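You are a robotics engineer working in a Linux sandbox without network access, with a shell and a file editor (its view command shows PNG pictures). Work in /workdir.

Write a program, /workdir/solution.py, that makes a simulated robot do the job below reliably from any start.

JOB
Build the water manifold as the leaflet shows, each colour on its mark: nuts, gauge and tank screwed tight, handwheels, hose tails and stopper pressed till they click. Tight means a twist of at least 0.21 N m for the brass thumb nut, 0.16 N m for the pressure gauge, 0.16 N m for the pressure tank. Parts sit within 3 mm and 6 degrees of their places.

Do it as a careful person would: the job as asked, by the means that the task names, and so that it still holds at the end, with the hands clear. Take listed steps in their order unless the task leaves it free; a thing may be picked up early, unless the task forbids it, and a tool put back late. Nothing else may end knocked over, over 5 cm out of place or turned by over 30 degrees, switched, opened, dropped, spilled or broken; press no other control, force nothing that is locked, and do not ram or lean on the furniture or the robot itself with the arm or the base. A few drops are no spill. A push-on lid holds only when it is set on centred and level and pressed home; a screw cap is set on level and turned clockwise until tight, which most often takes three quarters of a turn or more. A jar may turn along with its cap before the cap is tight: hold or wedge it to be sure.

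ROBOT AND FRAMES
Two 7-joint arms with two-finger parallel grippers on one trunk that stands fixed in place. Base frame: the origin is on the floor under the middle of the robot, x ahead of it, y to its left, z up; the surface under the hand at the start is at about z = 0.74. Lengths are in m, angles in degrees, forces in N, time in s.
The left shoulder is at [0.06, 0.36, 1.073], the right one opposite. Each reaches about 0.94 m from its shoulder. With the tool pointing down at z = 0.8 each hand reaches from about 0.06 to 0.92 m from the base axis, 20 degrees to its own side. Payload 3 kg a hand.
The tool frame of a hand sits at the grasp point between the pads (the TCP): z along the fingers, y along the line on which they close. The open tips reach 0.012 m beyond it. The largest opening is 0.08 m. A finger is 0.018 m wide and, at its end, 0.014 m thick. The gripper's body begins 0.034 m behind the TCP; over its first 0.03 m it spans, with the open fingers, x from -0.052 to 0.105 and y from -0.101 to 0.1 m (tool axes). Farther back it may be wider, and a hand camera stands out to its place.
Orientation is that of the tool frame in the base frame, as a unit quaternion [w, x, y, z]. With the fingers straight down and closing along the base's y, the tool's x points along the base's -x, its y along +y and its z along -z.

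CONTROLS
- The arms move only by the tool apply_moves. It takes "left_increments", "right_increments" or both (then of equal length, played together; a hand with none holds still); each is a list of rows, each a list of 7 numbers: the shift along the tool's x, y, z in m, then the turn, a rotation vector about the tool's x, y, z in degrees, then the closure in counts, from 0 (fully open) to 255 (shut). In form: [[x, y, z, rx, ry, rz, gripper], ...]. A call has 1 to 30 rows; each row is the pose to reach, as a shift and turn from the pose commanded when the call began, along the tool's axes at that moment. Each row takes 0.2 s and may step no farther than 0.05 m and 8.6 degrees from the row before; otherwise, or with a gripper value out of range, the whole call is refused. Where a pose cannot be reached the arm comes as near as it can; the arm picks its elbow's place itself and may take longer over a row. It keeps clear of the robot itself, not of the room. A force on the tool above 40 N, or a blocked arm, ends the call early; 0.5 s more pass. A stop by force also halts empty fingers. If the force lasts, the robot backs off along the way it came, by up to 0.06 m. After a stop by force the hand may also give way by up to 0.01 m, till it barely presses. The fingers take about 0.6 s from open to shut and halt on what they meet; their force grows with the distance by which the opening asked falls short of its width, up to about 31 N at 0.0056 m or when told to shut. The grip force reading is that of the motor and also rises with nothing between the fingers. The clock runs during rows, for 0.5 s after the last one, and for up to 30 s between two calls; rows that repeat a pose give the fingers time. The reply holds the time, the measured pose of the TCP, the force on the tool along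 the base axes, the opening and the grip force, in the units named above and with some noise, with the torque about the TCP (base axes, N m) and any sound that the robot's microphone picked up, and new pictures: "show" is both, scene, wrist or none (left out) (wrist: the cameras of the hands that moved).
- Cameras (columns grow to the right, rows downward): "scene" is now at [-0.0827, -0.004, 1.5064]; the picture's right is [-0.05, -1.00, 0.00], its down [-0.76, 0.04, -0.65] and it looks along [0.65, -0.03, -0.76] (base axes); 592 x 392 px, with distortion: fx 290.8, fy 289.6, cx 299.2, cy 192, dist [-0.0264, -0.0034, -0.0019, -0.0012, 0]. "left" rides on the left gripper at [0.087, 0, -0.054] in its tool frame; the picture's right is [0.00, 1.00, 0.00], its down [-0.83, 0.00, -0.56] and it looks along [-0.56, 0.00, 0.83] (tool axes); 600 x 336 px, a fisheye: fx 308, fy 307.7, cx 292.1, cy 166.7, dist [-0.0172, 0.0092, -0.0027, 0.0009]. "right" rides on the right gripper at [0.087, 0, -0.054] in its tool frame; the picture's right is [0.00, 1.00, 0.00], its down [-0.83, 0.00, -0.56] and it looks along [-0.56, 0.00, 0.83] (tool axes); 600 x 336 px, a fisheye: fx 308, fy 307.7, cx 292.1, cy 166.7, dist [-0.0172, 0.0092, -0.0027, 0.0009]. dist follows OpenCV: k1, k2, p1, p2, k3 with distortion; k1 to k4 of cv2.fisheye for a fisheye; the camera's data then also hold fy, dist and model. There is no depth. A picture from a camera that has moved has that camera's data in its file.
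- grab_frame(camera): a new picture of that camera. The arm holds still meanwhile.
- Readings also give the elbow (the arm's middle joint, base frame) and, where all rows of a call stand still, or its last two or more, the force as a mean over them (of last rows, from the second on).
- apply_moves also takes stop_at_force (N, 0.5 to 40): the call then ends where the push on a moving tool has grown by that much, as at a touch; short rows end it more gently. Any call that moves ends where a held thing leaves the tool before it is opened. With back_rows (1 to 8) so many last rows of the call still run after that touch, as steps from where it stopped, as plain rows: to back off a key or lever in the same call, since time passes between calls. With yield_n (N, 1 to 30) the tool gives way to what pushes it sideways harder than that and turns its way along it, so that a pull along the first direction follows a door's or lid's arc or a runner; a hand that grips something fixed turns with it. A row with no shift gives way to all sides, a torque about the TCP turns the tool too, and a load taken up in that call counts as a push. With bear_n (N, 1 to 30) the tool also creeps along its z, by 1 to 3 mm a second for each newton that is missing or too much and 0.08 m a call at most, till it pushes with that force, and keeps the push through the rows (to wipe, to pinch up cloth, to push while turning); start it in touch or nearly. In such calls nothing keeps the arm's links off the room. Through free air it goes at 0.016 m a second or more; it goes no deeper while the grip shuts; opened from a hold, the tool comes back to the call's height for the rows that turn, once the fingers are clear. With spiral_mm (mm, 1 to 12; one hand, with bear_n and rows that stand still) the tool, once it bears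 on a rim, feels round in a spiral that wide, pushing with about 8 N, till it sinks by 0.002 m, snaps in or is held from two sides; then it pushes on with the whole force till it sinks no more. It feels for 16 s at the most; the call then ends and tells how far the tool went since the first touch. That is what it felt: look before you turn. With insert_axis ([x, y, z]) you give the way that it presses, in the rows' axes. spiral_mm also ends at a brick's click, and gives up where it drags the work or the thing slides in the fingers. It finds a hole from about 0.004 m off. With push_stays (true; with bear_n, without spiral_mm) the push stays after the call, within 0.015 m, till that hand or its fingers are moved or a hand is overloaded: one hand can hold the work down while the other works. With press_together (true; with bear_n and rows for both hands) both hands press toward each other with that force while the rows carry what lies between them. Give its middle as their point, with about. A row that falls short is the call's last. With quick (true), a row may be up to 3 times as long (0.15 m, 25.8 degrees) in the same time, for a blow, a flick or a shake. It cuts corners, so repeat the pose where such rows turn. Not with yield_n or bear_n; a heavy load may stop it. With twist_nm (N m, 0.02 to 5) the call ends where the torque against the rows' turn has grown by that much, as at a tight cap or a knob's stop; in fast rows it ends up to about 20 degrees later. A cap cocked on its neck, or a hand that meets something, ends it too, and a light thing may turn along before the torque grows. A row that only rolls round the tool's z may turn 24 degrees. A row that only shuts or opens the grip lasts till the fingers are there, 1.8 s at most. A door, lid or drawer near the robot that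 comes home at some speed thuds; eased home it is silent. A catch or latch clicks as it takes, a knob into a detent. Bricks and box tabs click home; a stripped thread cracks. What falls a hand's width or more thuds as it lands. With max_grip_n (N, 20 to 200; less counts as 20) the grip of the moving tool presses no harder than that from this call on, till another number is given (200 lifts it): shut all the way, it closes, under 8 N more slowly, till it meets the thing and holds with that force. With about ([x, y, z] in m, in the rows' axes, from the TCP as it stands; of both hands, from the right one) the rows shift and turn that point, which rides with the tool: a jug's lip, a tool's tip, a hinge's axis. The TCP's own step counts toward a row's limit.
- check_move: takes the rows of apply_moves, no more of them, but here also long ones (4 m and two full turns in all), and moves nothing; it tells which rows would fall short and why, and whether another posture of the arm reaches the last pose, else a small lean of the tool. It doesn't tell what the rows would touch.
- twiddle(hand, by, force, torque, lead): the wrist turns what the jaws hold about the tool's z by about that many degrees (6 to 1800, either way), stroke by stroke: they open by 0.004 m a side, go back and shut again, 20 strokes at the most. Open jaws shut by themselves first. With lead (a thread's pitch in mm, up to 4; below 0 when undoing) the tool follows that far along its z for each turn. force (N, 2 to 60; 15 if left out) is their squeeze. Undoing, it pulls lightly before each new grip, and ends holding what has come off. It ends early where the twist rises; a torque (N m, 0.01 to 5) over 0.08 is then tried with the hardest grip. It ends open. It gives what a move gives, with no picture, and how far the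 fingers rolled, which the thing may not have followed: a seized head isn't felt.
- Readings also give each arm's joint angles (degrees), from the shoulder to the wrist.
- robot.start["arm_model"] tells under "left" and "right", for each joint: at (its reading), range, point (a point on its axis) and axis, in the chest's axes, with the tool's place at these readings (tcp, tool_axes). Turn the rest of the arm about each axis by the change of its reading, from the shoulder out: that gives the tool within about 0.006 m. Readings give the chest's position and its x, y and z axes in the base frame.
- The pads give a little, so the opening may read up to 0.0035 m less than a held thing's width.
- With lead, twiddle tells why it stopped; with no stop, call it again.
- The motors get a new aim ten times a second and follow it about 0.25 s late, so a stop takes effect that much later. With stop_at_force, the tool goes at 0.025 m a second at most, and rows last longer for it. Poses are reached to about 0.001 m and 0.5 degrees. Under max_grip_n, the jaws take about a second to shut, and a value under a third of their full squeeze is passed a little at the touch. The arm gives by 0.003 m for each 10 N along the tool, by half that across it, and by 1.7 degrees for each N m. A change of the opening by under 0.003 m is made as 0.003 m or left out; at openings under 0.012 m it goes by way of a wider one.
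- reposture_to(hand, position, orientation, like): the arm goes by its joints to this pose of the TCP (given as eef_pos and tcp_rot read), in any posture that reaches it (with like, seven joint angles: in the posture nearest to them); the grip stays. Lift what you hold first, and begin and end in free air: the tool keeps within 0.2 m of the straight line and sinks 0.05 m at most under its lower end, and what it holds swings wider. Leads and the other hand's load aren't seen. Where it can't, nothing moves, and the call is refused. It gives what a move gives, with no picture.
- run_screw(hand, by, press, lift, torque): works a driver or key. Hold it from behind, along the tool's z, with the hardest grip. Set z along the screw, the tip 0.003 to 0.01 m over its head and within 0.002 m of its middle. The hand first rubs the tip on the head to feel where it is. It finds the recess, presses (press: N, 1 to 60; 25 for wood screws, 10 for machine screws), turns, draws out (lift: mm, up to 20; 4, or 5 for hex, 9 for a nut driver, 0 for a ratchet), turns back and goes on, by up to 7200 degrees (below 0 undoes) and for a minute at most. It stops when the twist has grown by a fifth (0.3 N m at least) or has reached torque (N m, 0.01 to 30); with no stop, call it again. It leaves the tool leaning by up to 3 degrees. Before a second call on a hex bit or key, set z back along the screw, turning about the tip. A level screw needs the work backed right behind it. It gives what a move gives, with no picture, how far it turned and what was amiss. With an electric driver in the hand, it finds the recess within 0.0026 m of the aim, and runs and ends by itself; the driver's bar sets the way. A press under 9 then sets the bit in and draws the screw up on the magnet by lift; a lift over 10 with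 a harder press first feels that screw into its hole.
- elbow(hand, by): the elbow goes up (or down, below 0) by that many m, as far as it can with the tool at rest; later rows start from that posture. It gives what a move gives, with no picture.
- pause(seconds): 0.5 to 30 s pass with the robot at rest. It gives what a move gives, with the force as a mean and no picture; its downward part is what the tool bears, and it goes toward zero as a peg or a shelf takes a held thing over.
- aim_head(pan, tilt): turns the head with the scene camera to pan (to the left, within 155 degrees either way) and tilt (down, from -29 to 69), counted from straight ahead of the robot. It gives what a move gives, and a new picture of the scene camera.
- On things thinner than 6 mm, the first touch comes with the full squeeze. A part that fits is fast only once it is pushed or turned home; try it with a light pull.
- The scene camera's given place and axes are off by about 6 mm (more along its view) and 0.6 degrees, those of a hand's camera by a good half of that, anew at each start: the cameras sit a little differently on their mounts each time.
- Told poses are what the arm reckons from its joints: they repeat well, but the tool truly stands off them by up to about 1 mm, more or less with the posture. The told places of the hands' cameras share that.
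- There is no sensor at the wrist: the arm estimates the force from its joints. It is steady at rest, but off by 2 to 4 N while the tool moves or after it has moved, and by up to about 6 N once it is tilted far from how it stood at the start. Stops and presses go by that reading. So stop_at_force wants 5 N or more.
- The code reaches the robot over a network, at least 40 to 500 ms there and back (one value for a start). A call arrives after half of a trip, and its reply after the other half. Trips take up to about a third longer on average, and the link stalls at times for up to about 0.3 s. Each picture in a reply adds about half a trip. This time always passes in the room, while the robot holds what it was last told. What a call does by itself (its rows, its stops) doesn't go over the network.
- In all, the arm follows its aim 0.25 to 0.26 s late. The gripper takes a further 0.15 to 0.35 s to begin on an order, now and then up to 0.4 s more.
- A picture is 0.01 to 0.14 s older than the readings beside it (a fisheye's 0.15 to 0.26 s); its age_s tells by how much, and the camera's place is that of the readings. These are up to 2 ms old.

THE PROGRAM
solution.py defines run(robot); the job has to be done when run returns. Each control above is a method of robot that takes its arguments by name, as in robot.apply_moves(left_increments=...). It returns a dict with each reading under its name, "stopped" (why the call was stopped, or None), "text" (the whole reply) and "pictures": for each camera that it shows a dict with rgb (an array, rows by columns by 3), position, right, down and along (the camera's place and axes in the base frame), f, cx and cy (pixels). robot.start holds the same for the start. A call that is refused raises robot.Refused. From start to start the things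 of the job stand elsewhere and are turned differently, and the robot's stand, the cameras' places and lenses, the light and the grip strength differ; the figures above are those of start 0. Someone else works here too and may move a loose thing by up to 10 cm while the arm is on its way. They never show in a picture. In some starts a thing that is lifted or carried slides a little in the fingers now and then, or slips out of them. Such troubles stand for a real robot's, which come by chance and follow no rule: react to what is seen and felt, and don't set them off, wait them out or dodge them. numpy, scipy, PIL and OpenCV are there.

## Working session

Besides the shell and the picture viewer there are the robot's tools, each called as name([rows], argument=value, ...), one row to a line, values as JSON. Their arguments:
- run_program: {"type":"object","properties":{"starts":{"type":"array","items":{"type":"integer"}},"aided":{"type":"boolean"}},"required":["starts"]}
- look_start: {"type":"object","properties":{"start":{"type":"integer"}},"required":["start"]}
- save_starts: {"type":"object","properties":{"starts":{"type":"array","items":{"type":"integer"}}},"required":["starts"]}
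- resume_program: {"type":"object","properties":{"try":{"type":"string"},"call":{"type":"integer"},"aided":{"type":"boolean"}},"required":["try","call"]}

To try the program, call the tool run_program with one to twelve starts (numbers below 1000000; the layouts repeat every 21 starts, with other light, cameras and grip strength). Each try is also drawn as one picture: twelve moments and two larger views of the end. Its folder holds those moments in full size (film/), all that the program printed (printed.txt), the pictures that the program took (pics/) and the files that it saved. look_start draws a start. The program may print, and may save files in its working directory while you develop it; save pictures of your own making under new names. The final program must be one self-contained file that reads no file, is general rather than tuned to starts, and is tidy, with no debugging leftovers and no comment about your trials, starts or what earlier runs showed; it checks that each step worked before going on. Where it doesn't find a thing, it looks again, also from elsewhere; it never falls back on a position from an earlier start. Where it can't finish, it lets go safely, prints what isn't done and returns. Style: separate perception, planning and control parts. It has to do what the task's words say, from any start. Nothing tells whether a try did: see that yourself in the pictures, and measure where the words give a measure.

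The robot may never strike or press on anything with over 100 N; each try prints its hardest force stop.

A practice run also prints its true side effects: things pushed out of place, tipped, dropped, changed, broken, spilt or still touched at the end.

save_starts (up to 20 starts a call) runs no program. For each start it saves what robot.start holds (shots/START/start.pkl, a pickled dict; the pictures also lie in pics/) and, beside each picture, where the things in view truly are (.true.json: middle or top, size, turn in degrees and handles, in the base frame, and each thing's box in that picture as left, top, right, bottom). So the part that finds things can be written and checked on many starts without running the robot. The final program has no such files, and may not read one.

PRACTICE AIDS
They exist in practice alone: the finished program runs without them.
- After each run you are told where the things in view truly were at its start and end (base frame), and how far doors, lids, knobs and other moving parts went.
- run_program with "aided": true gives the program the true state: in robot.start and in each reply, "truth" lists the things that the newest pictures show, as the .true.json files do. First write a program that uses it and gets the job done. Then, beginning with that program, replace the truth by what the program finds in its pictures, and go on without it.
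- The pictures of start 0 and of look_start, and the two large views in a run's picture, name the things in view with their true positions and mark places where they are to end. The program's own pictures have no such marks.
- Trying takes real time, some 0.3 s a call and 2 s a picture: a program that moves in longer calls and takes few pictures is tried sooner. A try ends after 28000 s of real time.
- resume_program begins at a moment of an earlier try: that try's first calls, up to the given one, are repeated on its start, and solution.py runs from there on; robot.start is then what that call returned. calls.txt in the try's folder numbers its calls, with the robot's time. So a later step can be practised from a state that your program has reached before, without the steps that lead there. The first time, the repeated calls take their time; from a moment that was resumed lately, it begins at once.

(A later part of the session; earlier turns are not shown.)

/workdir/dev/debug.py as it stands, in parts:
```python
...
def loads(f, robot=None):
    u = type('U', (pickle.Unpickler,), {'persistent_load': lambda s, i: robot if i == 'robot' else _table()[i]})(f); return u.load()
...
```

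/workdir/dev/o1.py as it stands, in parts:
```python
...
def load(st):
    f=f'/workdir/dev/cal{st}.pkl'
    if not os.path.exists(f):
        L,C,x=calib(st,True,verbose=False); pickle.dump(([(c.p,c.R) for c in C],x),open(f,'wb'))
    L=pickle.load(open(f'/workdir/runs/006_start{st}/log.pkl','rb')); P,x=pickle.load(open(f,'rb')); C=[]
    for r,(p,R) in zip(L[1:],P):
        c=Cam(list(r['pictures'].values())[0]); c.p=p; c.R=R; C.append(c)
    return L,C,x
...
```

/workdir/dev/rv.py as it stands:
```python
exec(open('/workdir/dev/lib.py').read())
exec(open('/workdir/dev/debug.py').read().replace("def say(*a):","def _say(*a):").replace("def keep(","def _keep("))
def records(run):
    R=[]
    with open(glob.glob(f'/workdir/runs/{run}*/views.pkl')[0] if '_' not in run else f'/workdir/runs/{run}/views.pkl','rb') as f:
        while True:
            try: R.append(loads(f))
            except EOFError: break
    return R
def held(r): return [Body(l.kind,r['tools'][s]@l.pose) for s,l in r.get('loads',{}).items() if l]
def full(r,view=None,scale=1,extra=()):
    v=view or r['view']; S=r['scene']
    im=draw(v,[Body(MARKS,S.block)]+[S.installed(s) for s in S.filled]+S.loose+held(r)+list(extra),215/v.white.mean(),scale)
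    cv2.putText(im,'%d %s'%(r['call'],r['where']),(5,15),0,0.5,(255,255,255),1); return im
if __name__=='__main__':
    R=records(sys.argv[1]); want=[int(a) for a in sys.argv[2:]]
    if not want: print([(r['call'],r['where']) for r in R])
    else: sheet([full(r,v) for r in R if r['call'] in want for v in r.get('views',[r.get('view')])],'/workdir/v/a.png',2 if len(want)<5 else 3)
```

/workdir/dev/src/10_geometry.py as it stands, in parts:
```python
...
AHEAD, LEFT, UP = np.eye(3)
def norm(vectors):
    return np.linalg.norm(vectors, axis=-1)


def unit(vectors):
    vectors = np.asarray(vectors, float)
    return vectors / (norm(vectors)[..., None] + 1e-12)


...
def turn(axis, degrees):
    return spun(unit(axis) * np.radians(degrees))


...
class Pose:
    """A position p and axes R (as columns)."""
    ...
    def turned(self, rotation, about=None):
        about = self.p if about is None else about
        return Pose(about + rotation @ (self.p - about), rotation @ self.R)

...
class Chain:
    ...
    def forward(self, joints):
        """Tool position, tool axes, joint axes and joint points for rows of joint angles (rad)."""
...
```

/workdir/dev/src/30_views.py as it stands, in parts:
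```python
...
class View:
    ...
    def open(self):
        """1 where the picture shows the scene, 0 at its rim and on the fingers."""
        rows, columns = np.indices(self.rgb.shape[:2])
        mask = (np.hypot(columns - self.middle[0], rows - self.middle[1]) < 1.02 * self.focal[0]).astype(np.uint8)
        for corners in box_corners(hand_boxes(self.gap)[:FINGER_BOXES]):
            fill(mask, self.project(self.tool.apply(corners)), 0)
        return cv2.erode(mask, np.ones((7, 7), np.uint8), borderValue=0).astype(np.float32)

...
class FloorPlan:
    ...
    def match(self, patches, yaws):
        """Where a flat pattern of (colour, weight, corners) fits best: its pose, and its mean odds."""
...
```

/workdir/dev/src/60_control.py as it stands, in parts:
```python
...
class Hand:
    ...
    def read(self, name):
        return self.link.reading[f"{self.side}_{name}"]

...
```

```bash
cd /workdir; grep -v "block ag\|hardest press\|confirm\| aim " runs/014_start10/log.txt | uniq | cut -c1-190 | head -230
```

```text
   8    11 block 0.64
  46    61 survey agreement 0.95 [ 0.56 -0.06  0.8 ] -89.89984460080969
  46    61 board 0.59
  46    61 leaflet 0.78
  46    61 plate 0.84 0.79 [ 0.42 -0.06  0.76] 0.02277826289347634
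  46    61 scene: keeper plate [424 -59 760] t0 y90 | pressure tank [696 -74 774] t92 y121 | pressure gauge [736 221 766] t0 y119 | blue hose tail [ 357 -338  749] t90 y-97 | red hose tail [
  46    61 ===== blue cartridge at -78 mm along the block real 109
  50    96 pick R blue cartridge t0 y141 (0.413 -0.475 0.794) spin -0 tilt 0 open 27 cost 5
  57   108 load blue cartridge ag 0.72 n 44 was [ 0.44 -0.   44.76] [ 0. -0. -1.] is [ 0.83 -0.09 44.49] [-0. -0. -1.]
  58   109 height 4.2 entered -24.0 off [0.64 0.31]
  59   113 height -24.3 entered -24.0 off [0.01 0.21]
  62   117 ===== blue cartridge at -26 mm along the block real 160
  64   124 pick R blue cartridge t82 y-90 (0.641 -0.504 0.756) spin -90 tilt 0 open 39 cost 27
  74   142 load blue cartridge ag 0.60 n 82 was [11.7   0.    4.92] [-0.99  0.   -0.14] is [12.46  0.08  4.2 ] [-0.99 -0.01 -0.14]
  83   158 load blue cartridge ag 0.75 n 45 was [-0.22 -0.   45.08] [ 0.  0. -1.] is [-0.37 -0.68 44.47] [-0.01 -0.   -1.  ]
  84   160 height 4.1 entered -24.0 off [-0.51 -0.03]
  85   164 height -23.3 entered -24.0 off [0.07 0.39]
  88   167 ===== red cartridge at +26 mm along the block real 236
  90   173 pick L red cartridge t0 y71 (0.583 0.316 0.794) spin -120 tilt 0 open 27 cost 4
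  97   185 load red cartridge ag 0.59 n 36 was [ 0.29 -0.   45.41] [ 0.  0. -1.] is [-0.41 -0.32 44.58] [-0.  0. -1.]
  98   186 height 4.1 entered -24.0 off [ 0.82 -0.08]
  99   190 height -23.5 entered -24.0 off [ 0.13 -0.75]
 102   194 ===== red cartridge at +78 mm along the block real 279
 104   201 pick L red cartridge t81 y75 (0.509 0.377 0.762) spin 73 tilt 15 open 39 cost 41
 113   218 load red cartridge ag 0.74 n 109 was [11.73  0.   10.96] [-0.99  0.   -0.16] is [ 9.9  -1.37 10.8 ] [-0.99  0.01 -0.12]
 123   235 load red cartridge ag 0.65 n 40 was [ 0.33  0.   45.01] [ 0. -0. -1.] is [ 0.35  0.23 45.05] [-0.01  0.   -1.  ]
 124   236 height 4.1 entered -24.0 off [0.19 0.59]
 125   240 height -23.2 entered -24.0 off [0.61 0.31]
 128   244 ===== keeper plate at +0 mm along the block real 366
 130   248 pick R keeper plate t0 y17 (0.423 -0.113 0.768) spin 90 tilt 7 open 48 cost 11
 137   259 load keeper plate ag 0.15 n 11 was [-52.3    0.73  10.32] [-0.   -0.12 -0.99] is [-52.43   0.67  11.19] [-0.   -0.12 -0.99]
 138   260 load keeper plate ag 0.23 n 16 was [-52.3    0.73  10.32] [-0.   -0.12 -0.99] is [-50.55   0.85  10.48] [-0.02 -0.12 -0.99]
 140   262 height 41.4 entered 8.0 off [-0.64  0.06]
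 141   267 height 8.3 entered 8.0 off [-0.17 -0.09]
 144   271 ===== thumb nut at -134 mm along the block real 420
 148   280 pick L thumb nut t0 y0 (0.393 0.131 0.764) spin -0 tilt 0 open 45 cost 2
 155   290 load thumb nut ag 0.65 n 28 was [-0.23  0.   15.26] [-0. -0. -1.] is [ 0.08  0.44 15.33] [ 0.03 -0.   -1.  ]
 157   293 height 34.2 entered 19.3 off [-0.56 -0.77]
 158   295 height 19.0 entered 19.3 off [-0.08 -0.13]
 190   412    > twiddle {'by': 180, 'force': 25, 'torque': 0.27, 'lead': 1.0499999999999998} the twist at the wrist rose to the torque asked for ['fingers rolled: 145.0', 'strokes: 5']
 191   414 ===== thumb nut at +134 mm along the block real 788
 195   422 pick R thumb nut t16 y-0 (0.717 -0.477 0.759) spin -15 tilt 16 open 45 cost 9
 202   435 load thumb nut ag 0.78 n 35 was [-0.86  0.   18.39] [-0. -0. -1.] is [-0.64 -0.26 17.98] [ 0.03 -0.   -1.  ]
 203   436 height 34.2 entered 19.3 off [-0.18 -0.28]
 204   439 height 18.5 entered 19.3 off [0.27 0.12]
 236   542    > twiddle {'by': 180, 'force': 25, 'torque': 0.27, 'lead': 1.0499999999999998} the twist at the wrist rose to the torque asked for ['fingers rolled: 111.0', 'strokes: 3']
 237   544 ===== blue hose tail at -78 mm along the block real 1042
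 239   551 pick R blue hose tail t90 y158 (0.595 -0.350 0.763) spin 158 tilt 0 open 21 cost 31
 248   572 load blue hose tail ag 0.91 n 64 was [12.6  -0.    4.29] [-1. -0. -0.] is [13.3   0.01  4.54] [-1.  0. -0.]
 257   588 load blue hose tail ag 0.85 n 35 was [ 0.31  0.   51.32] [ 0.  0. -1.] is [ 1.8   0.84 50.74] [-0.04 -0.   -1.  ]
 259   591 height 4.8 entered -22.7 off [-0.03  0.16]
 260   595 height -22.2 entered -22.7 off [ 0.37 -0.22]
 265   603 press from 1.4
 266   607    > apply_moves {'stop_at_force': 34}  ['heard: snap']
 266   607 press to 0.1 1
 267   608 SETBACK the arm did not get to its pose
 272   614 scene: pressure tank [696 -74 774] t92 y121 | pressure gauge [736 221 766] t0 y119 | blue hose tail [ 357 -338  749] t90 y-97 | red hose tail [412 319 761] t89 y-149 | blue handwh
 276   621 press from 0.2
 277   622 ===== blue hose tail at -26 mm along the block real 1171
 281   630 pick R blue hose tail t90 y-97 (0.354 -0.336 0.757) spin -7 tilt 15 open 78 cost 72
 288   646 load blue hose tail ag 0.69 n 57 was [-5.5  31.    6.34] [-0. -1.  0.] is [-5.86 31.4   6.15] [-0. -1. -0.]
 293   659 pick R blue hose tail t88 y90 (0.680 -0.182 0.767) spin 90 tilt 0 open 36 cost 38
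 303   680 load blue hose tail ag 0.53 n 54 was [24.96  0.    9.25] [-1.   -0.   -0.03] is [24.26  0.85  8.37] [-1.    0.    0.01]
 312   697 load blue hose tail ag 0.71 n 32 was [-0.52  0.   53.83] [-0. -0. -1.] is [ 0.64 -0.95 53.78] [-0.06  0.   -1.  ]
 313   698 load blue hose tail ag 0.70 n 32 was [ 0.64 -0.95 53.78] [-0.06  0.   -1.  ] is [-0.87 -0.94 54.35] [-0.03  0.   -1.  ]
 315   701 height 3.5 entered -22.7 off [0.28 0.58]
 316   702 height 3.3 entered -22.7 off [0.51 0.27]
 317   704 height 3.1 entered -22.7 off [1.1  0.67]
 319   722    > apply_moves {'bear_n': 12, 'spiral_mm': 4}  ['the left tool went since the first touch: [0.0024, -0.0003, -0.0238]']
 320   723 height -20.5 entered -22.7 off [2.3  1.25]
 325   730 press from 1.4
 326   735    > apply_moves {'stop_at_force': 34}  ['heard: snap']
 326   735 press to 0.2 1
 327   736 SETBACK the arm did not get to its pose
 332   742 scene: pressure tank [696 -74 774] t92 y121 | pressure gauge [736 221 766] t0 y119 | red hose tail [412 319 761] t89 y-149 | blue handwheel [ 358 -128  750] t15 y-171 | red handwh
 336   749 press from 0.6
 337   750 ===== red hose tail at +26 mm along the block real 1422
 339   762 pick L red hose tail t90 y-149 (0.417 0.323 0.763) spin -149 tilt 0 open 36 cost 28
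 348   781 load red hose tail ag 0.84 n 73 was [25.11  0.    3.94] [-1. -0. -0.] is [26.67 -1.36  2.73] [-1.    0.    0.01]
 357   797 load red hose tail ag 0.85 n 40 was [-0.2  -0.   53.79] [ 0. -0. -1.] is [ 1.25 -0.45 52.84] [-0.01  0.   -1.  ]
 358   798 height 4.4 entered -22.7 off [ 0.03 -0.02]
 359   802 height -21.1 entered -22.7 off [0.06 0.15]
 364   810 press from 3.1
 365   814    > apply_moves {'stop_at_force': 34} stopped in row 18 (right hand): the force on the tool changed by as much as was asked; the commanded pose now lies on the row's line, as far
 365   814 press to 2.0 1
 366   815 ===== blanking stopper at +78 mm along the block real 1535
 370   827 pick L blanking stopper t80 y19 (0.490 0.194 0.764) spin -71 tilt 0 open 56 cost 67
 379   842 load blanking stopper ag 0.49 n 24 was [  3.83 -18.7    9.08] [ 0.    0.98 -0.18] is [  2.57 -18.83   8.35] [ 0.01  0.99 -0.17]
 384   855 pick L blanking stopper t79 y-0 (0.476 0.152 0.766) spin -0 tilt 11 open 28 cost 35
 393   876 load blanking stopper ag 0.57 n 34 was [12.85  0.    8.56] [-1. -0. -0.] is [11.07 -0.32  8.17] [-1. -0. -0.]
 402   891 load blanking stopper ag 0.81 n 34 was [ 0.25  0.   40.98] [ 0. -0. -1.] is [ 0.83 -0.8  41.17] [-0.02  0.   -1.  ]
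 402   891 SETBACK the block has moved
 409   902 scene: pressure tank [696 -74 774] t92 y121 | pressure gauge [736 221 766] t0 y119 | blue handwheel [ 358 -128  750] t15 y-171 | red handwheel [357  -8 748] t0 y18 | red handwheel
 413   910 load blanking stopper ag 0.90 n 38 was [ 0.83 -0.8  41.17] [-0.02  0.   -1.  ] is [ 2.72 -0.29 40.78] [-0.06  0.   -1.  ]
 414   912 height 4.3 entered -22.7 off [0.15 0.77]
 415   915 height -19.9 entered -22.7 off [0.32 0.67]
 420   922 press from 1.2
 421   926    > apply_moves {'stop_at_force': 34} stopped in row 17 (right hand): the force on the tool changed by as much as was asked; the commanded pose now lies on the row's line, as far
 421   926 press to -0.3 1
 422   927 ===== blue handwheel at -78 mm along the block real 1699
 424   936 pick R blue handwheel t0 y52 (0.400 -0.257 0.764) spin -15 tilt 0 open 49 cost 4
 432   950 load blue handwheel ag 0.28 n 18 was [-0.93  0.   15.2 ] [-0. -0. -1.] is [-1.02 -0.15 15.48] [-0.01  0.   -1.  ]
 434   952 height 41.3 entered 29.3 off [0.1  0.42]
 435   955 height 28.9 entered 29.3 off [1.2  0.08]
 440   962 press from 0.6
 441   966    > apply_moves {'stop_at_force': 34} stopped in row 17 (right hand): the force on the tool changed by as much as was asked; the commanded pose now lies on the row's line, as far
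 441   966 press to -0.5 1
 442   967 ===== blue handwheel at -26 mm along the block real 1769
 444   977 pick R blue handwheel t15 y-174 (0.355 -0.128 0.756) spin -174 tilt 0 open 49 cost 10
 452   993 load blue handwheel ag 0.39 n 23 was [ 3.29  0.   12.29] [-0.26  0.   -0.97] is [ 4.19 -0.   11.34] [-0.18  0.   -0.98]
 453   994 load blue handwheel ag 0.32 n 19 was [ 4.19 -0.   11.34] [-0.18  0.   -0.98] is [ 4.41 -0.1  11.  ] [-0.17  0.01 -0.99]
 455   997 height 41.5 entered 29.3 off [ 0.18 -0.17]
 456   998 height 41.5 entered 29.3 off [ 0.28 -0.47]
 457  1000 height 41.5 entered 29.3 off [ 0.18 -0.27]
 459  1008    > apply_moves {'bear_n': 12, 'spiral_mm': 4} stopped in row 2 (right hand): it sank and bears again, or is held from two sides; the commanded pose is now the measured one ['the
 460  1010 height 33.5 entered 29.3 off [ 1.26 -3.44]
 461  1011 load blue handwheel ag 0.30 n 18 was [ 4.41 -0.1  11.  ] [-0.17  0.01 -0.99] is [ 4.4   0.05 12.02] [-0.17  0.01 -0.99]
 462  1013 load blue handwheel ag 0.33 n 20 was [ 4.41 -0.1  11.  ] [-0.17  0.01 -0.99] is [ 4.07 -0.08 12.16] [-0.16  0.01 -0.99]
 463  1014 height 41.2 entered 29.3 off [ 0.39 -0.15]
 464  1015 height 39.6 entered 29.3 off [ 0.48 -0.25]
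 465  1017 height 39.5 entered 29.3 off [ 0.38 -0.35]
 467  1023    > apply_moves {'bear_n': 12, 'spiral_mm': 4} stopped in row 2 (right hand): it sank and bears again, or is held from two sides; the commanded pose is now the measured one ['the
 468  1024 height 32.4 entered 29.3 off [ 0.88 -3.25]
 473  1032 press from 0.9
 474  1036    > apply_moves {'stop_at_force': 34} stopped in row 17 (right hand): the force on the tool changed by as much as was asked; the commanded pose now lies on the row's line, as far
 474  1036 press to -0.4 1
 475  1036 ===== red handwheel at +26 mm along the block real 1922
 477  1040 pick R red handwheel t0 y-77 (0.357 -0.008 0.755) spin -0 tilt 0 open 49 cost 3
 484  1052 load red handwheel ag 0.67 n 43 was [-0.09 -0.   15.57] [ 0.  0. -1.] is [-0.74 -0.42 16.14] [-0.01 -0.   -1.  ]
 486  1055 height 41.3 entered 29.3 off [ 0.89 -0.42]
 487  1057 height 34.3 entered 29.3 off [ 1.19 -0.16]
 488  1058 height 34.2 entered 29.3 off [ 1.17 -0.23]
 490  1064    > apply_moves {'bear_n': 12, 'spiral_mm': 4} stopped in row 2 (right hand): it sank and bears again, or is held from two sides; the commanded pose is now the measured one ['the
 491  1065 height 28.5 entered 29.3 off [ 1.21 -0.44]
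 496  1073 press from 0.6
 497  1077    > apply_moves {'stop_at_force': 34} stopped in row 17 (right hand): the force on the tool changed by as much as was asked; the commanded pose now lies on the row's line, as far
 497  1077 press to -0.6 1
 498  1078 ===== red handwheel at +78 mm along the block real 1989
 502  1086 pick L red handwheel t0 y-82 (0.642 0.330 0.764) spin -75 tilt 0 open 49 cost 6
 510  1100 load red handwheel ag 0.60 n 39 was [-0.45  0.   14.43] [-0. -0. -1.] is [-1.41 -0.73 14.93] [-0.02 -0.   -1.  ]
 512  1103 height 40.6 entered 29.3 off [0.32 0.38]
 513  1105 height 29.1 entered 29.3 off [ 0.73 -0.49]
 518  1112 press from 1.3
 519  1117    > apply_moves {'stop_at_force': 34}  ['heard: snap']
 519  1117 press to -0.3 1
 520  1118 SETBACK the arm did not get to its pose
```

View /workdir/runs/014_start1/film.png

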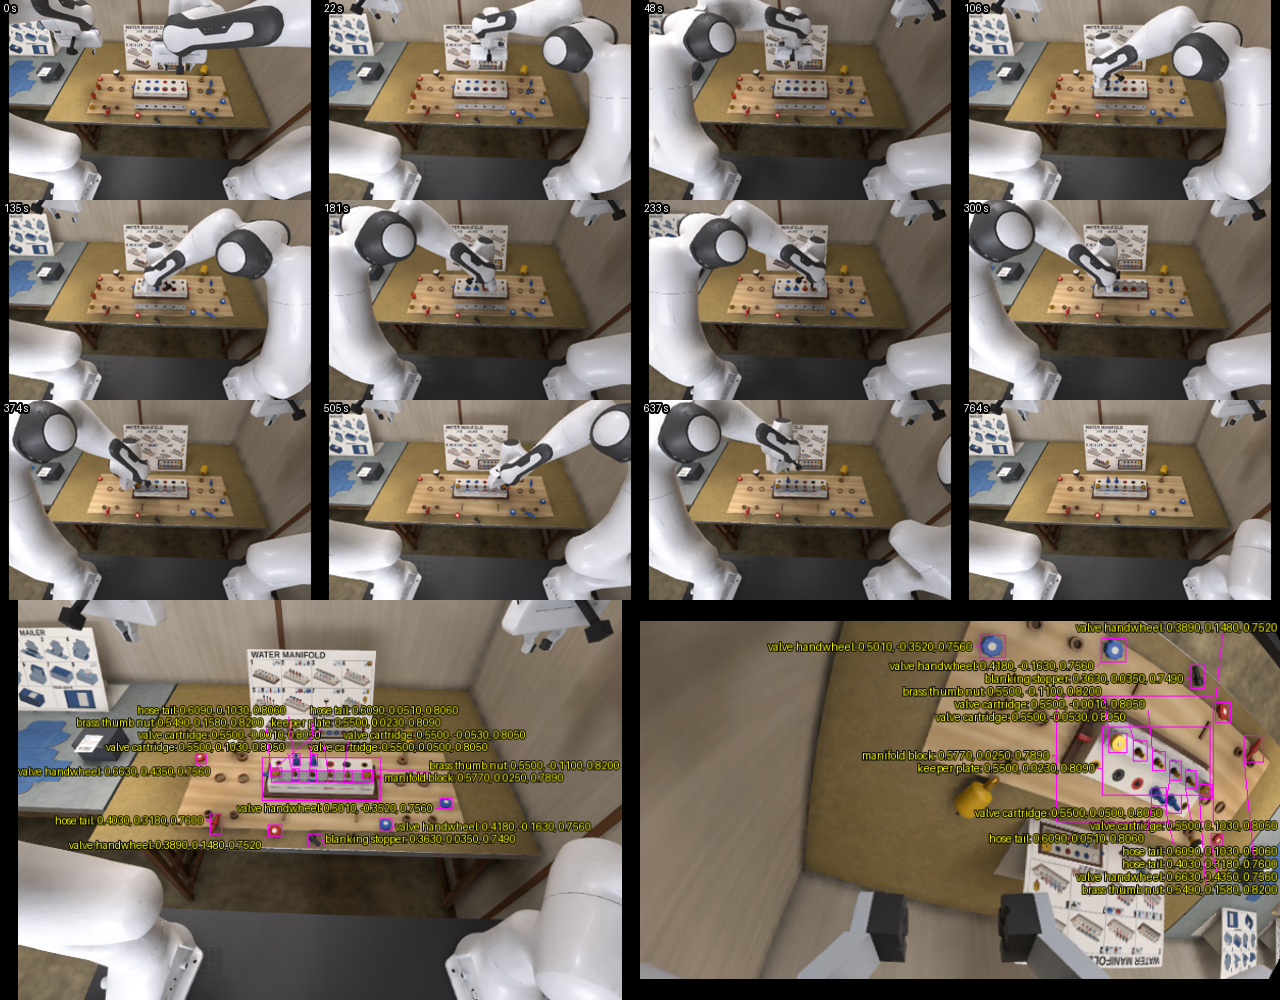

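```bash
cd /workdir; cat > dev/swivel.py <<'E'
import sys,re,pickle,numpy as np
exec(open('/workdir/dev/rv.py').read().split("if __name__")[0])
def calls(run):
    out=[]
    for l in open(f'/workdir/runs/{run}/calls.log'):
        m=re.match(r"(\d+) ([\d.]+) \d+ (\w) (\w+) (\d+) (\{.*?\}) (\[.*?\]) spin (\S+) tilt (\S+) gap (\S+) F (\[.*?\]) T (\[.*?\]) q (\[.*?\]) elb (\[.*?\])(.*)",l)
        if m: out.append(dict(n=int(m[1]),t=float(m[2]),side=m[3],ctl=m[4],rows=int(m[5]),opts=m[6],p=np.array(eval(m[7])),spin=float(m[8]),tilt=float(m[9]),gap=float(m[10]),F=eval(m[11]),q=np.array(eval(m[13])),elb=np.array(eval(m[14])),rest=m[15]))
    return out
def chains(run):
    import glob
    job,_=loads(open(sorted(glob.glob(f'/workdir/runs/{run}/ckpt_*'))[0],'rb'))
    return {h.side[0]:h.chain for h in job.hands},job
def swivel(ch,q):
    p,R,ax,pts=ch.forward(np.radians(q)[None]); s,e,w=pts[0,1],pts[0,3],pts[0,5]
    d=unit(w-s); up=unit(UP-d[2]*d); left=np.cross(up,d)
    return np.degrees(np.arctan2((e-s)@left,(e-s)@up)),e,w
if __name__=='__main__':
    run=sys.argv[1]; ch,job=chains(run); print(job.scene.board.p, ch['r'].points, ch['r'].axes)
    for side in 'rl':
        last=None; line_=[]
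        for c in calls(run):
            if c['side']==side:
                s,e,w=swivel(ch[side],c['q'])
                if last is None or abs(s-last)>6: line_.append('%d:%.0f(q1 %.0f q2 %.0f q3 %.0f ey %.2f)'%(c['n'],s,*c['q'][:3],e[1])); last=s
        print(side,' '.join(line_))
E
python3 dev/swivel.py 014_start1; python3 dev/swivel.py 014_start4 | tail -2; python3 - <<'E'
import json,glob
for s in range(21):
    for f in glob.glob(f'/workdir/shots/{s}/pics/*scene*.true.json')[:1]:
        t=json.load(open(f)); t=t if isinstance(t,list) else t.get('things',t)
        print(s,[ (x.get('middle') or x.get('top')) for x in t if 'block' in x.get('name','')], end=' | ')
E
```

```text
[0.56 0.02 0.75] [[ 0.06 -0.36  1.07]
 [ 0.06 -0.36  1.07]
 [-0.01 -0.4   1.38]
 [ 0.05 -0.35  1.4 ]
 [ 0.34 -0.1   1.3 ]
 [ 0.34 -0.1   1.3 ]
 [ 0.41 -0.05  1.19]] [[ 0.    0.    1.  ]
 [-0.54  0.84  0.  ]
 [-0.22 -0.14  0.97]
 [-0.66  0.75 -0.04]
 [ 0.68  0.57 -0.46]
 [-0.64  0.77  0.  ]
 [-0.    0.   -1.  ]]
r 2:-7(q1 18 q2 -15 q3 -20 ey -0.39) 8:2(q1 27 q2 -26 q3 4 ey -0.38) 12:-4(q1 16 q2 16 q3 16 ey -0.29) 225:2(q1 4 q2 21 q3 -5 ey -0.36) 237:-5(q1 10 q2 18 q3 17 ey -0.31) 238:-14(q1 -13 q2 22 q3 40 ey -0.35) 241:6(q1 43 q2 24 q3 -15 ey -0.24) 242:-14(q1 -6 q2 27 q3 32 ey -0.34) 243:7(q1 44 q2 24 q3 -16 ey -0.24) 244:-14(q1 -7 q2 27 q3 32 ey -0.34) 246:6(q1 44 q2 24 q3 -16 ey -0.24) 247:-14(q1 -6 q2 27 q3 31 ey -0.34) 248:7(q1 45 q2 24 q3 -17 ey -0.24) 249:-14(q1 -6 q2 27 q3 32 ey -0.34) 251:7(q1 44 q2 24 q3 -17 ey -0.24) 252:-14(q1 -5 q2 27 q3 31 ey -0.34) 254:7(q1 45 q2 24 q3 -18 ey -0.23) 255:-14(q1 -6 q2 28 q3 32 ey -0.34) 258:8(q1 46 q2 25 q3 -18 ey -0.23) 259:-14(q1 -5 q2 28 q3 31 ey -0.34) 261:2(q1 33 q2 24 q3 -6 ey -0.26) 262:-15(q1 -7 q2 28 q3 33 ey -0.34) 264:-8(q1 8 q2 25 q3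 18 ey -0.31) 267:3(q1 13 q2 26 q3 -7 ey -0.32) 275:-10(q1 -14 q2 12 q3 51 ey -0.33) 282:2(q1 -20 q2 -2 q3 48 ey -0.32) 284:16(q1 -52 q2 -19 q3 40 ey -0.29) 309:-15(q1 -39 q2 17 q3 59 ey -0.39) 317:-39(q1 -44 q2 40 q3 81 ey -0.45) 323:-33(q1 -64 q2 33 q3 93 ey -0.47) 325:-24(q1 -115 q2 27 q3 128 ey -0.48) 330:14(q1 -105 q2 -17 q3 124 ey -0.25) 334:-26(q1 -119 q2 25 q3 126 ey -0.47) 337:12(q1 -115 q2 -14 q3 119 ey -0.29) 341:-28(q1 -121 q2 26 q3 129 ey -0.47)
l 4:-10(q1 12 q2 -27 q3 19 ey 0.35) 6:2(q1 2 q2 -14 q3 -6 ey 0.37) 36:9(q1 12 q2 35 q3 16 ey 0.28) 40:0(q1 -4 q2 4 q3 6 ey 0.36) 89:8(q1 20 q2 28 q3 17 ey 0.26) 105:-0(q1 -8 q2 6 q3 -1 ey 0.38) 112:10(q1 23 q2 33 q3 18 ey 0.24) 140:3(q1 24 q2 26 q3 7 ey 0.26) 172:10(q1 10 q2 26 q3 24 ey 0.29) 174:0(q1 -15 q2 1 q3 6 ey 0.38) 182:6(q1 2 q2 19 q3 20 ey 0.33) 195:26(q1 -32 q2 34 q3 52 ey 0.42) 196:1(q1 18 q2 20 q3 4 ey 0.30) 197:26(q1 -32 q2 34 q3 52 ey 0.42) 198:1(q1 18 q2 20 q3 4 ey 0.30) 200:25(q1 -32 q2 33 q3 51 ey 0.42) 201:1(q1 19 q2 20 q3 3 ey 0.30) 203:25(q1 -31 q2 33 q3 51 ey 0.42) 204:1(q1 19 q2 20 q3 3 ey 0.29) 206:25(q1 -30 q2 33 q3 50 ey 0.41) 207:1(q1 20 q2 21 q3 2 ey 0.29) 209:24(q1 -30 q2 33 q3 50 ey 0.41) 210:0(q1 21 q2 21 q3 1 ey 0.29) 212:24(q1 -30 q2 33 q3 50 ey 0.41) 213:0(q1 22 q2 21 q3 1 ey 0.29) 215:17(q1 -19 q2 28 q3 39 ey 0.38) 216:-0(q1 23 q2 21 q3 -1 ey 0.29) 298:7(q1 3 q2 28 q3 15 ey 0.33) 307:0(q1 -4 q2 -15 q3 -1 ey 0.36) 348:6(q1 18 q2 34 q3 12 ey 0.27)
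r 2:-2(q1 1 q2 -14 q3 -5 ey -0.37) 8:10(q1 11 q2 -27 q3 19 ey -0.35) 10:-1(q1 7 q2 3 q3 21 ey -0.32) 16:-10(q1 2 q2 33 q3 18 ey -0.32) 18:-4(q1 0 q2 10 q3 21 ey -0.33) 72:-24(q1 -35 q2 25 q3 72 ey -0.39) 79:-17(q1 -64 q2 16 q3 95 ey -0.40) 123:9(q1 -111 q2 -14 q3 142 ey -0.25) 129:15(q1 -108 q2 -25 q3 144 ey -0.19) 137:22(q1 -113 q2 -34 q3 139 ey -0.17) 142:-31(q1 -118 q2 28 q3 126 ey -0.49) 194:28(q1 -142 q2 -37 q3 129 ey -0.27) 197:34(q1 -144 q2 -48 q3 133 ey -0.25) 201:22(q1 -114 q2 -28 q3 128 ey -0.21) 207:11(q1 -128 q2 -18 q3 141 ey -0.26) 211:53(q1 -97 q2 -57 q3 108 ey -0.09) 212:17(q1 -125 q2 -27 q3 140 ey -0.23) 214:53(q1 -96 q2 -58 q3 108 ey -0.09) 215:17(q1 -125 q2 -27 q3 140 ey -0.23) 217:54(q1 -96 q2 -58 q3 108 ey -0.09) 218:17(q1 -125 q2 -27 q3 140 ey -0.22) 219:54(q1 -96 q2 -58 q3 108 ey -0.09) 220:18(q1 -124 q2 -28 q3 139 ey -0.22) 222:54(q1 -96 q2 -59 q3 108 ey -0.09) 223:19(q1 -122 q2 -29 q3 137 ey -0.22) 225:55(q1 -96 q2 -59 q3 108 ey -0.08) 226:19(q1 -122 q2 -29 q3 137 ey -0.21) 228:55(q1 -96 q2 -59 q3 108 ey -0.09) 229:19(q1 -122 q2 -29 q3 137 ey -0.22) 232:40(q1 -103 q2 -46 q3 117 ey -0.13) 233:19(q1 -123 q2 -29 q3 138 ey -0.22) 234:35(q1 -106 q2 -41 q3 120 ey -0.15) 235:54(q1 -96 q2 -58 q3 108 ey -0.09) 236:45(q1 -100 q2 -50 q3 113 ey -0.11) 239:21(q1 -109 q2 -24 q3 120 ey -0.23) 247:8(q1 -107 q2 -12 q3 139 ey -0.25) 253:-0(q1 -106 q2 0 q3 133 ey -0.32) 255:-20(q1 -134 q2 22 q3 138 ey -0.44) 281:32(q1 -143 q2 -46 q3 133 ey -0.25) 284:39(q1 -143 q2 -57 q3 133 ey -0.23) 288:8(q1 -108 q2 -12 q3 140 ey -0.25) 294:-0(q1 -107 q2 0 q3 134 ey -0.32) 296:-20(q1 -132 q2 22 q3 136 ey -0.44) 329:-6(q1 -105 q2 8 q3 129 ey -0.37) 331:5(q1 -100 q2 -6 q3 129 ey -0.29) 338:29(q1 -113 q2 -40 q3 131 ey -0.16) 350:-37(q1 -111 q2 33 q3 123 ey -0.51) 362:-7(q1 -93 q2 8 q3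 118 ey -0.37) 364:9(q1 -92 q2 -11 q3 120 ey -0.26) 370:38(q1 -109 q2 -46 q3 122 ey -0.14) 382:24(q1 -123 q2 -27 q3 118 ey -0.25) 398:-27(q1 -122 q2 26 q3 130 ey -0.47) 412:4(q1 -135 q2 -4 q3 118 ey -0.37) 414:11(q1 -125 q2 -14 q3 125 ey -0.30) 415:21(q1 -129 q2 -28 q3 132 ey -0.25) 417:15(q1 -127 q2 -19 q3 129 ey -0.28) 419:27(q1 -96 q2 -34 q3 126 ey -0.15) 435:41(q1 -82 q2 -36 q3 58 ey -0.20)
l 4:-5(q1 22 q2 -26 q3 10 ey 0.37) 6:5(q1 12 q2 -15 q3 -15 ey 0.38) 83:-5(q1 47 q2 38 q3 -8 ey 0.18) 121:11(q1 28 q2 -17 q3 -28 ey 0.40) 144:-7(q1 33 q2 29 q3 -15 ey 0.26) 158:-20(q1 70 q2 33 q3 -39 ey 0.17) 161:8(q1 18 q2 32 q3 16 ey 0.27) 162:-19(q1 66 q2 36 q3 -34 ey 0.16) 164:9(q1 17 q2 32 q3 16 ey 0.27) 165:-19(q1 65 q2 37 q3 -34 ey 0.16) 168:9(q1 17 q2 32 q3 17 ey 0.27) 169:-19(q1 65 q2 36 q3 -33 ey 0.16) 171:9(q1 16 q2 32 q3 17 ey 0.27) 172:-18(q1 64 q2 36 q3 -32 ey 0.16) 175:9(q1 17 q2 32 q3 17 ey 0.27) 176:-19(q1 65 q2 37 q3 -33 ey 0.16) 178:9(q1 16 q2 33 q3 18 ey 0.27) 179:-18(q1 64 q2 36 q3 -32 ey 0.16) 182:10(q1 16 q2 33 q3 18 ey 0.27) 183:-19(q1 65 q2 37 q3 -33 ey 0.16) 184:4(q1 25 q2 32 q3 8 ey 0.25) 185:-20(q1 66 q2 37 q3 -34 ey 0.15) 188:7(q1 20 q2 32 q3 14 ey 0.26) 192:-1(q1 -8 q2 -14 q3 3 ey 0.36) 257:6(q1 26 q2 40 q3 10 ey 0.23) 290:-1(q1 14 q2 -4 q3 10 ey 0.33) 311:6(q1 24 q2 46 q3 9 ey 0.23) 315:-3(q1 41 q2 42 q3 -4 ey 0.19) 327:49(q1 -47 q2 51 q3 76 ey 0.49) 336:33(q1 -115 q2 30 q3 125 ey 0.49) 352:-17(q1 -121 q2 -24 q3 136 ey 0.23) 360:-8(q1 -106 q2 -12 q3 138 ey 0.25) 366:0(q1 -104 q2 0 q3 132 ey 0.32) 368:20(q1 -132 q2 21 q3 136 ey 0.44) 400:-21(q1 -116 q2 -33 q3 139 ey 0.18) 402:-31(q1 -114 q2 -49 q3 139 ey 0.13) 410:42(q1 -107 q2 36 q3 122 ey 0.52) 437:22(q1 -22 q2 28 q3 52 ey 0.37) 444:35(q1 10 q2 54 q3 46 ey 0.25) 450:-18(q1 -54 q2 -20 q3 41 ey 0.29)
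0 [None] | 1 [None] | 2 [None] | 3 [None] | 4 [None] | 5 [None] | 6 [None] | 7 [None] | 8 [None] | 9 [None] | 10 [None] | 11 [None] | 12 [None] | 13 [None] | 14 [None] | 15 [None] | 16 [None] | 17 [None] | 18 [None] | 19 [None] | 
```

```bash
cd /workdir; ls shots/0 shots/0/pics; python3 - <<'E'
import json,glob
t=json.load(open(glob.glob('/workdir/shots/0/pics/*scene*.true.json')[0])); print(str(t)[:600])
E
cat > dev/ik1.py <<'E'
exec(open('/workdir/dev/swivel.py').read().split("if __name__=='__main__'")[0])
def track(ch,q,poses,W=np.ones(7),k=0,rest=None):
    q=np.radians(q).copy()
    for P in poses:
        for it in range(4):
            p,R,ax,pts=ch.forward(q[None]); p,R,ax,pts=p[0],R[0],ax[0],pts[0]
            e=np.r_[P.p-p,Rotation.from_matrix(P.R@R.T).as_rotvec()]
            J=np.hstack([np.cross(ax,p-pts),ax]).T
            Jp=(J*W).T@np.linalg.inv((J*W)@J.T+1e-5*np.eye(6))
            q+=Jp@e
    return np.degrees(q)
def fk(ch,q):
    p,R,_,_=ch.forward(np.radians(q)[None]); return Pose(p[0],R[0])
for run in ['014_start1','014_start4']:
    ch,job=chains(run); cs=calls(run); prev={}; n=0
    for c in cs:
        if c['side'] in prev and c['ctl']=='apply_moves' and ('twist' in c['opts'] or c['rows']==14 and c['gap']>0.035 and c['tilt']<2) and n<8:
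            a=prev[c['side']]; h=ch[c['side']]; A,B=fk(h,a['q']),fk(h,c['q'])
            if norm(A.p-B.p)<0.005:
                d=(B.R.T@A.R); ang=np.degrees(Rotation.from_matrix(A.R.T@B.R).as_rotvec()[2])
                if (c['q'][6]-a['q'][6])*ang<0: ang-=360*np.sign(ang)
                poses=[A.turned(turn(A.z,ang*t)) for t in np.linspace(0,1,40)]
                print(c['n'],round(ang),a['q'],'->',c['q'],'pinv',track(h,a['q'],poses).round(1)); n+=1
        prev[c['side']]=c
E
python3 dev/ik1.py
```

```text
shots/0:
pics
start.pkl

shots/0/pics:
000_left.json
000_left.png
000_left.true.json
000_right.json
000_right.png
000_right.true.json
000_scene.json
000_scene.png
000_scene.true.json
{'time_s': 0.0, 'things': [{'name': 'manifold block', 'centre': [0.555, -0.01, 0.789], 'size': [0.368, 0.14, 0.08], 'yaw': -90.0, 'tilt': 0, 'foot_top_z': [0.749, 0.829], 'box': [232, 173, 344, 214]}, {'name': 'valve cartridge', 'centre': [0.598, -0.28, 0.779], 'size': [0.03, 0.03, 0.061], 'yaw': 15.0, 'tilt': 0, 'foot_top_z': [0.749, 0.81], 'box': [361, 173, 371, 187]}, {'name': 'valve cartridge', 'centre': [0.409, -0.304, 0.779], 'size': [0.03, 0.03, 0.061], 'yaw': -122.0, 'tilt': 0, 'foot_top_z': [0.749, 0.81], 'box': [381, 217, 391, 232]}, {'name': 'valve cartridge', 'centre': [0.642, 0.42
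195 -71 [ 20.1  20.    1.9 131.6  -0.6  28.2  95.6] -> [ -32.2   33.6   52.2  128.8  -44.7   37.8 -163.2] pinv [ 33.3  20.4 -10.5 131.5   8.4  28.5 160.1]
196 93 [ -32.2   33.6   52.2  128.8  -44.7   37.8 -163.2] -> [ 18.1  20.1   3.9 131.6  -2.4  28.1  74.8] pinv [ -42.9   45.3   64.   127.   -59.4   47.4 -247.9]
197 -91 [ 18.1  20.1   3.9 131.6  -2.4  28.1  74.8] -> [ -32.5   33.6   52.5  128.9  -44.6   38.3 -165. ] pinv [ 35.2  20.6 -12.2 131.5   9.4  28.4 157.9]
198 91 [ -32.5   33.6   52.5  128.9  -44.6   38.3 -165. ] -> [ 18.5  20.1   3.6 131.5  -2.3  28.3  75.4] pinv [ -43.    45.1   64.   127.2  -59.    47.6 -247.6]
200 -92 [ 18.3  20.3   3.6 131.5  -2.5  28.1  74.9] -> [ -31.6   33.2   51.4  129.   -44.2   37.5 -164.7] pinv [ 35.6  20.8 -12.6 131.4   9.5  28.5 158.3]
201 92 [ -31.6   33.2   51.4  129.   -44.2   37.5 -164.7] -> [ 19.1  20.3   2.8 131.4  -1.6  28.1  74.5] pinv [ -42.5   44.6   63.2  127.3  -58.8   46.8 -247.9]
203 -92 [ 19.1  20.4   3.  131.5  -1.7  28.   74.2] -> [ -31.1   33.3   51.1  128.7  -44.4   37.7 -164.3] pinv [ 36.5  21.  -13.3 131.3  10.5  28.4 157.8]
204 92 [ -31.1   33.3   51.1  128.7  -44.4   37.7 -164.3] -> [ 19.3  20.3   2.8 131.7  -1.7  27.7  74.4] pinv [ -42.    44.6   63.   127.   -58.9   47.  -248.1]
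161 -79 [ 67.4  37.4 -35.7 111.1  32.2  41.8  87.4] -> [  17.6   31.9   15.8  112.5  -13.9   37.  -163.5] pinv [ 78.4  44.3 -48.4 109.8  45.3  47.4 159.3]
162 93 [  17.6   31.9   15.8  112.5  -13.9   37.  -163.5] -> [ 65.7  36.4 -33.7 111.6  30.4  40.6  75. ] pinv [   1.5   36.2   32.7  111.5  -29.6   40.4 -246.4]
164 -92 [ 65.3  36.6 -33.5 111.2  30.3  41.2  74.5] -> [  17.2   32.1   16.2  112.4  -14.2   37.3 -164.3] pinv [ 78.3  44.4 -48.5 109.7  45.5  47.5 158.1]
165 92 [  17.2   32.1   16.2  112.4  -14.2   37.3 -164.3] -> [ 65.3  36.6 -33.5 111.3  30.3  41.1  75.1] pinv [   1.3   36.4   32.9  111.4  -29.7   40.7 -246.2]
168 -91 [ 65.4  36.6 -33.4 111.6  30.3  40.3  75.2] -> [  16.7   32.2   16.7  112.6  -14.5   36.9 -164.4] pinv [ 78.4  44.3 -48.3 110.1  45.6  46.6 157.8]
169 92 [  16.7   32.2   16.7  112.6  -14.5   36.9 -164.4] -> [ 65.   36.2 -32.9 111.9  30.1  39.9  74.8] pinv [   0.8   36.7   33.4  111.5  -30.2   40.4 -246.3]
171 -93 [ 64.5  36.5 -32.6 111.3  30.   40.6  74.3] -> [  16.5   32.5   16.9  112.1  -14.5   37.7 -164.3] pinv [ 77.7  44.1 -47.7 109.8  45.4  46.8 158.1]
172 92 [  16.5   32.5   16.9  112.1  -14.5   37.7 -164.3] -> [ 63.8  36.3 -31.9 111.3  29.3  40.7  75.3] pinv [   0.7   37.    33.6  111.   -30.1   41.2 -246.5]
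```

```bash
cd /workdir; sed -i "s/if (c\['q'\]\[6\]-a\['q'\]\[6\])\*ang<0/if (c['q'][6]-a['q'][6])*ang*(h.axes[6]@h.tool.z)<0/" dev/ik1.py; python3 - <<'E'
s=open('/workdir/dev/ik1.py').read()
s=s.replace("poses=[A","ang=ang-360*np.sign(ang) if abs(ang)<120 else ang\n                poses=[A")
open('/workdir/dev/ik1.py','w').write(s)
import json,glob
for s in range(20):
    t=json.load(open(f'/workdir/shots/{s}/pics/000_scene.true.json'))['things']
    print(s,[x['centre'][:2] for x in t if 'block' in x['name']], end=' | ')
E
python3 dev/ik1.py
```

```text
0 [[0.555, -0.01]] | 1 [[0.578, 0.023]] | 2 [[0.552, -0.026]] | 3 [[0.455, 0.04]] | 4 [[0.605, -0.11]] | 5 [[0.515, 0.012]] | 6 [[0.624, -0.086]] | 7 [[0.605, -0.06]] | 8 [[0.455, -0.01]] | 9 [[0.612, -0.177]] | 10 [[0.555, -0.06]] | 11 [[0.505, -0.11]] | 12 [[0.505, -0.01]] | 13 [[0.597, -0.152]] | 14 [[0.455, -0.01]] | 15 [[0.507, -0.154]] | 16 [[0.442, -0.024]] | 17 [[0.544, -0.023]] | 18 [[0.455, -0.11]] | 19 [[0.497, -0.087]] | 195 289 [ 20.1  20.    1.9 131.6  -0.6  28.2  95.6] -> [ -32.2   33.6   52.2  128.8  -44.7   37.8 -163.2] pinv [ -32.7   33.7   52.4  128.7  -44.8   38.  -163.5]
196 -267 [ -32.2   33.6   52.2  128.8  -44.7   37.8 -163.2] -> [ 18.1  20.1   3.9 131.6  -2.4  28.1  74.8] pinv [ 16.7  20.1   5.4 131.7  -3.2  28.1  75.5]
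197 269 [ 18.1  20.1   3.9 131.6  -2.4  28.1  74.8] -> [ -32.5   33.6   52.5  128.9  -44.6   38.3 -165. ] pinv [ -31.1   32.8   51.   128.8  -43.5   37.2 -165.8]
198 -269 [ -32.5   33.6   52.5  128.9  -44.6   38.3 -165. ] -> [ 18.5  20.1   3.6 131.5  -2.3  28.3  75.4] pinv [ 16.5  20.    5.5 131.8  -3.4  28.6  76.2]
200 268 [ 18.3  20.3   3.6 131.5  -2.5  28.1  74.9] -> [ -31.6   33.2   51.4  129.   -44.2   37.5 -164.7] pinv [ -30.9   32.9   50.6  128.7  -43.6   37.3 -165.2]
201 -268 [ -31.6   33.2   51.4  129.   -44.2   37.5 -164.7] -> [ 19.1  20.3   2.8 131.4  -1.6  28.1  74.5] pinv [ 17.7  20.2   4.3 131.9  -2.7  28.   75.5]
203 268 [ 19.1  20.4   3.  131.5  -1.7  28.   74.2] -> [ -31.1   33.3   51.1  128.7  -44.4   37.7 -164.3] pinv [ -30.3   32.7   50.1  128.8  -43.1   36.9 -165.3]
204 -268 [ -31.1   33.3   51.1  128.7  -44.4   37.7 -164.3] -> [ 19.3  20.3   2.8 131.7  -1.7  27.7  74.4] pinv [ 18.   20.4   4.1 131.6  -3.1  28.1  75.6]
161 281 [ 67.4  37.4 -35.7 111.1  32.2  41.8  87.4] -> [  17.6   31.9   15.8  112.5  -13.9   37.  -163.5] pinv [  17.5   32.    16.   112.4  -13.8   37.5 -163.5]
162 -267 [  17.6   31.9   15.8  112.5  -13.9   37.  -163.5] -> [ 65.7  36.4 -33.7 111.6  30.4  40.6  75. ] pinv [ 65.6  36.6 -33.7 111.4  30.4  40.6  75. ]
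164 268 [ 65.3  36.6 -33.5 111.2  30.3  41.2  74.5] -> [  17.2   32.1   16.2  112.4  -14.2   37.3 -164.3] pinv [  17.5   32.    15.9  112.3  -13.5   37.5 -164.8]
165 -268 [  17.2   32.1   16.2  112.4  -14.2   37.3 -164.3] -> [ 65.3  36.6 -33.5 111.3  30.3  41.1  75.1] pinv [ 65.3  36.6 -33.5 111.3  30.2  40.8  75.2]
168 269 [ 65.4  36.6 -33.4 111.6  30.3  40.3  75.2] -> [  16.7   32.2   16.7  112.6  -14.5   36.9 -164.4] pinv [  17.    32.1   16.4  112.7  -14.6   36.8 -164.2]
169 -268 [  16.7   32.2   16.7  112.6  -14.5   36.9 -164.4] -> [ 65.   36.2 -32.9 111.9  30.1  39.9  74.8] pinv [ 65.   36.5 -33.1 111.5  30.3  40.4  74.7]
171 267 [ 64.5  36.5 -32.6 111.3  30.   40.6  74.3] -> [  16.5   32.5   16.9  112.1  -14.5   37.7 -164.3] pinv [  16.4   32.4   17.   112.3  -14.5   37.2 -164.3]
172 -268 [  16.5   32.5   16.9  112.1  -14.5   37.7 -164.3] -> [ 63.8  36.3 -31.9 111.3  29.3  40.7  75.3] pinv [ 64.5  36.7 -32.7 111.1  29.8  41.1  75.1]
```

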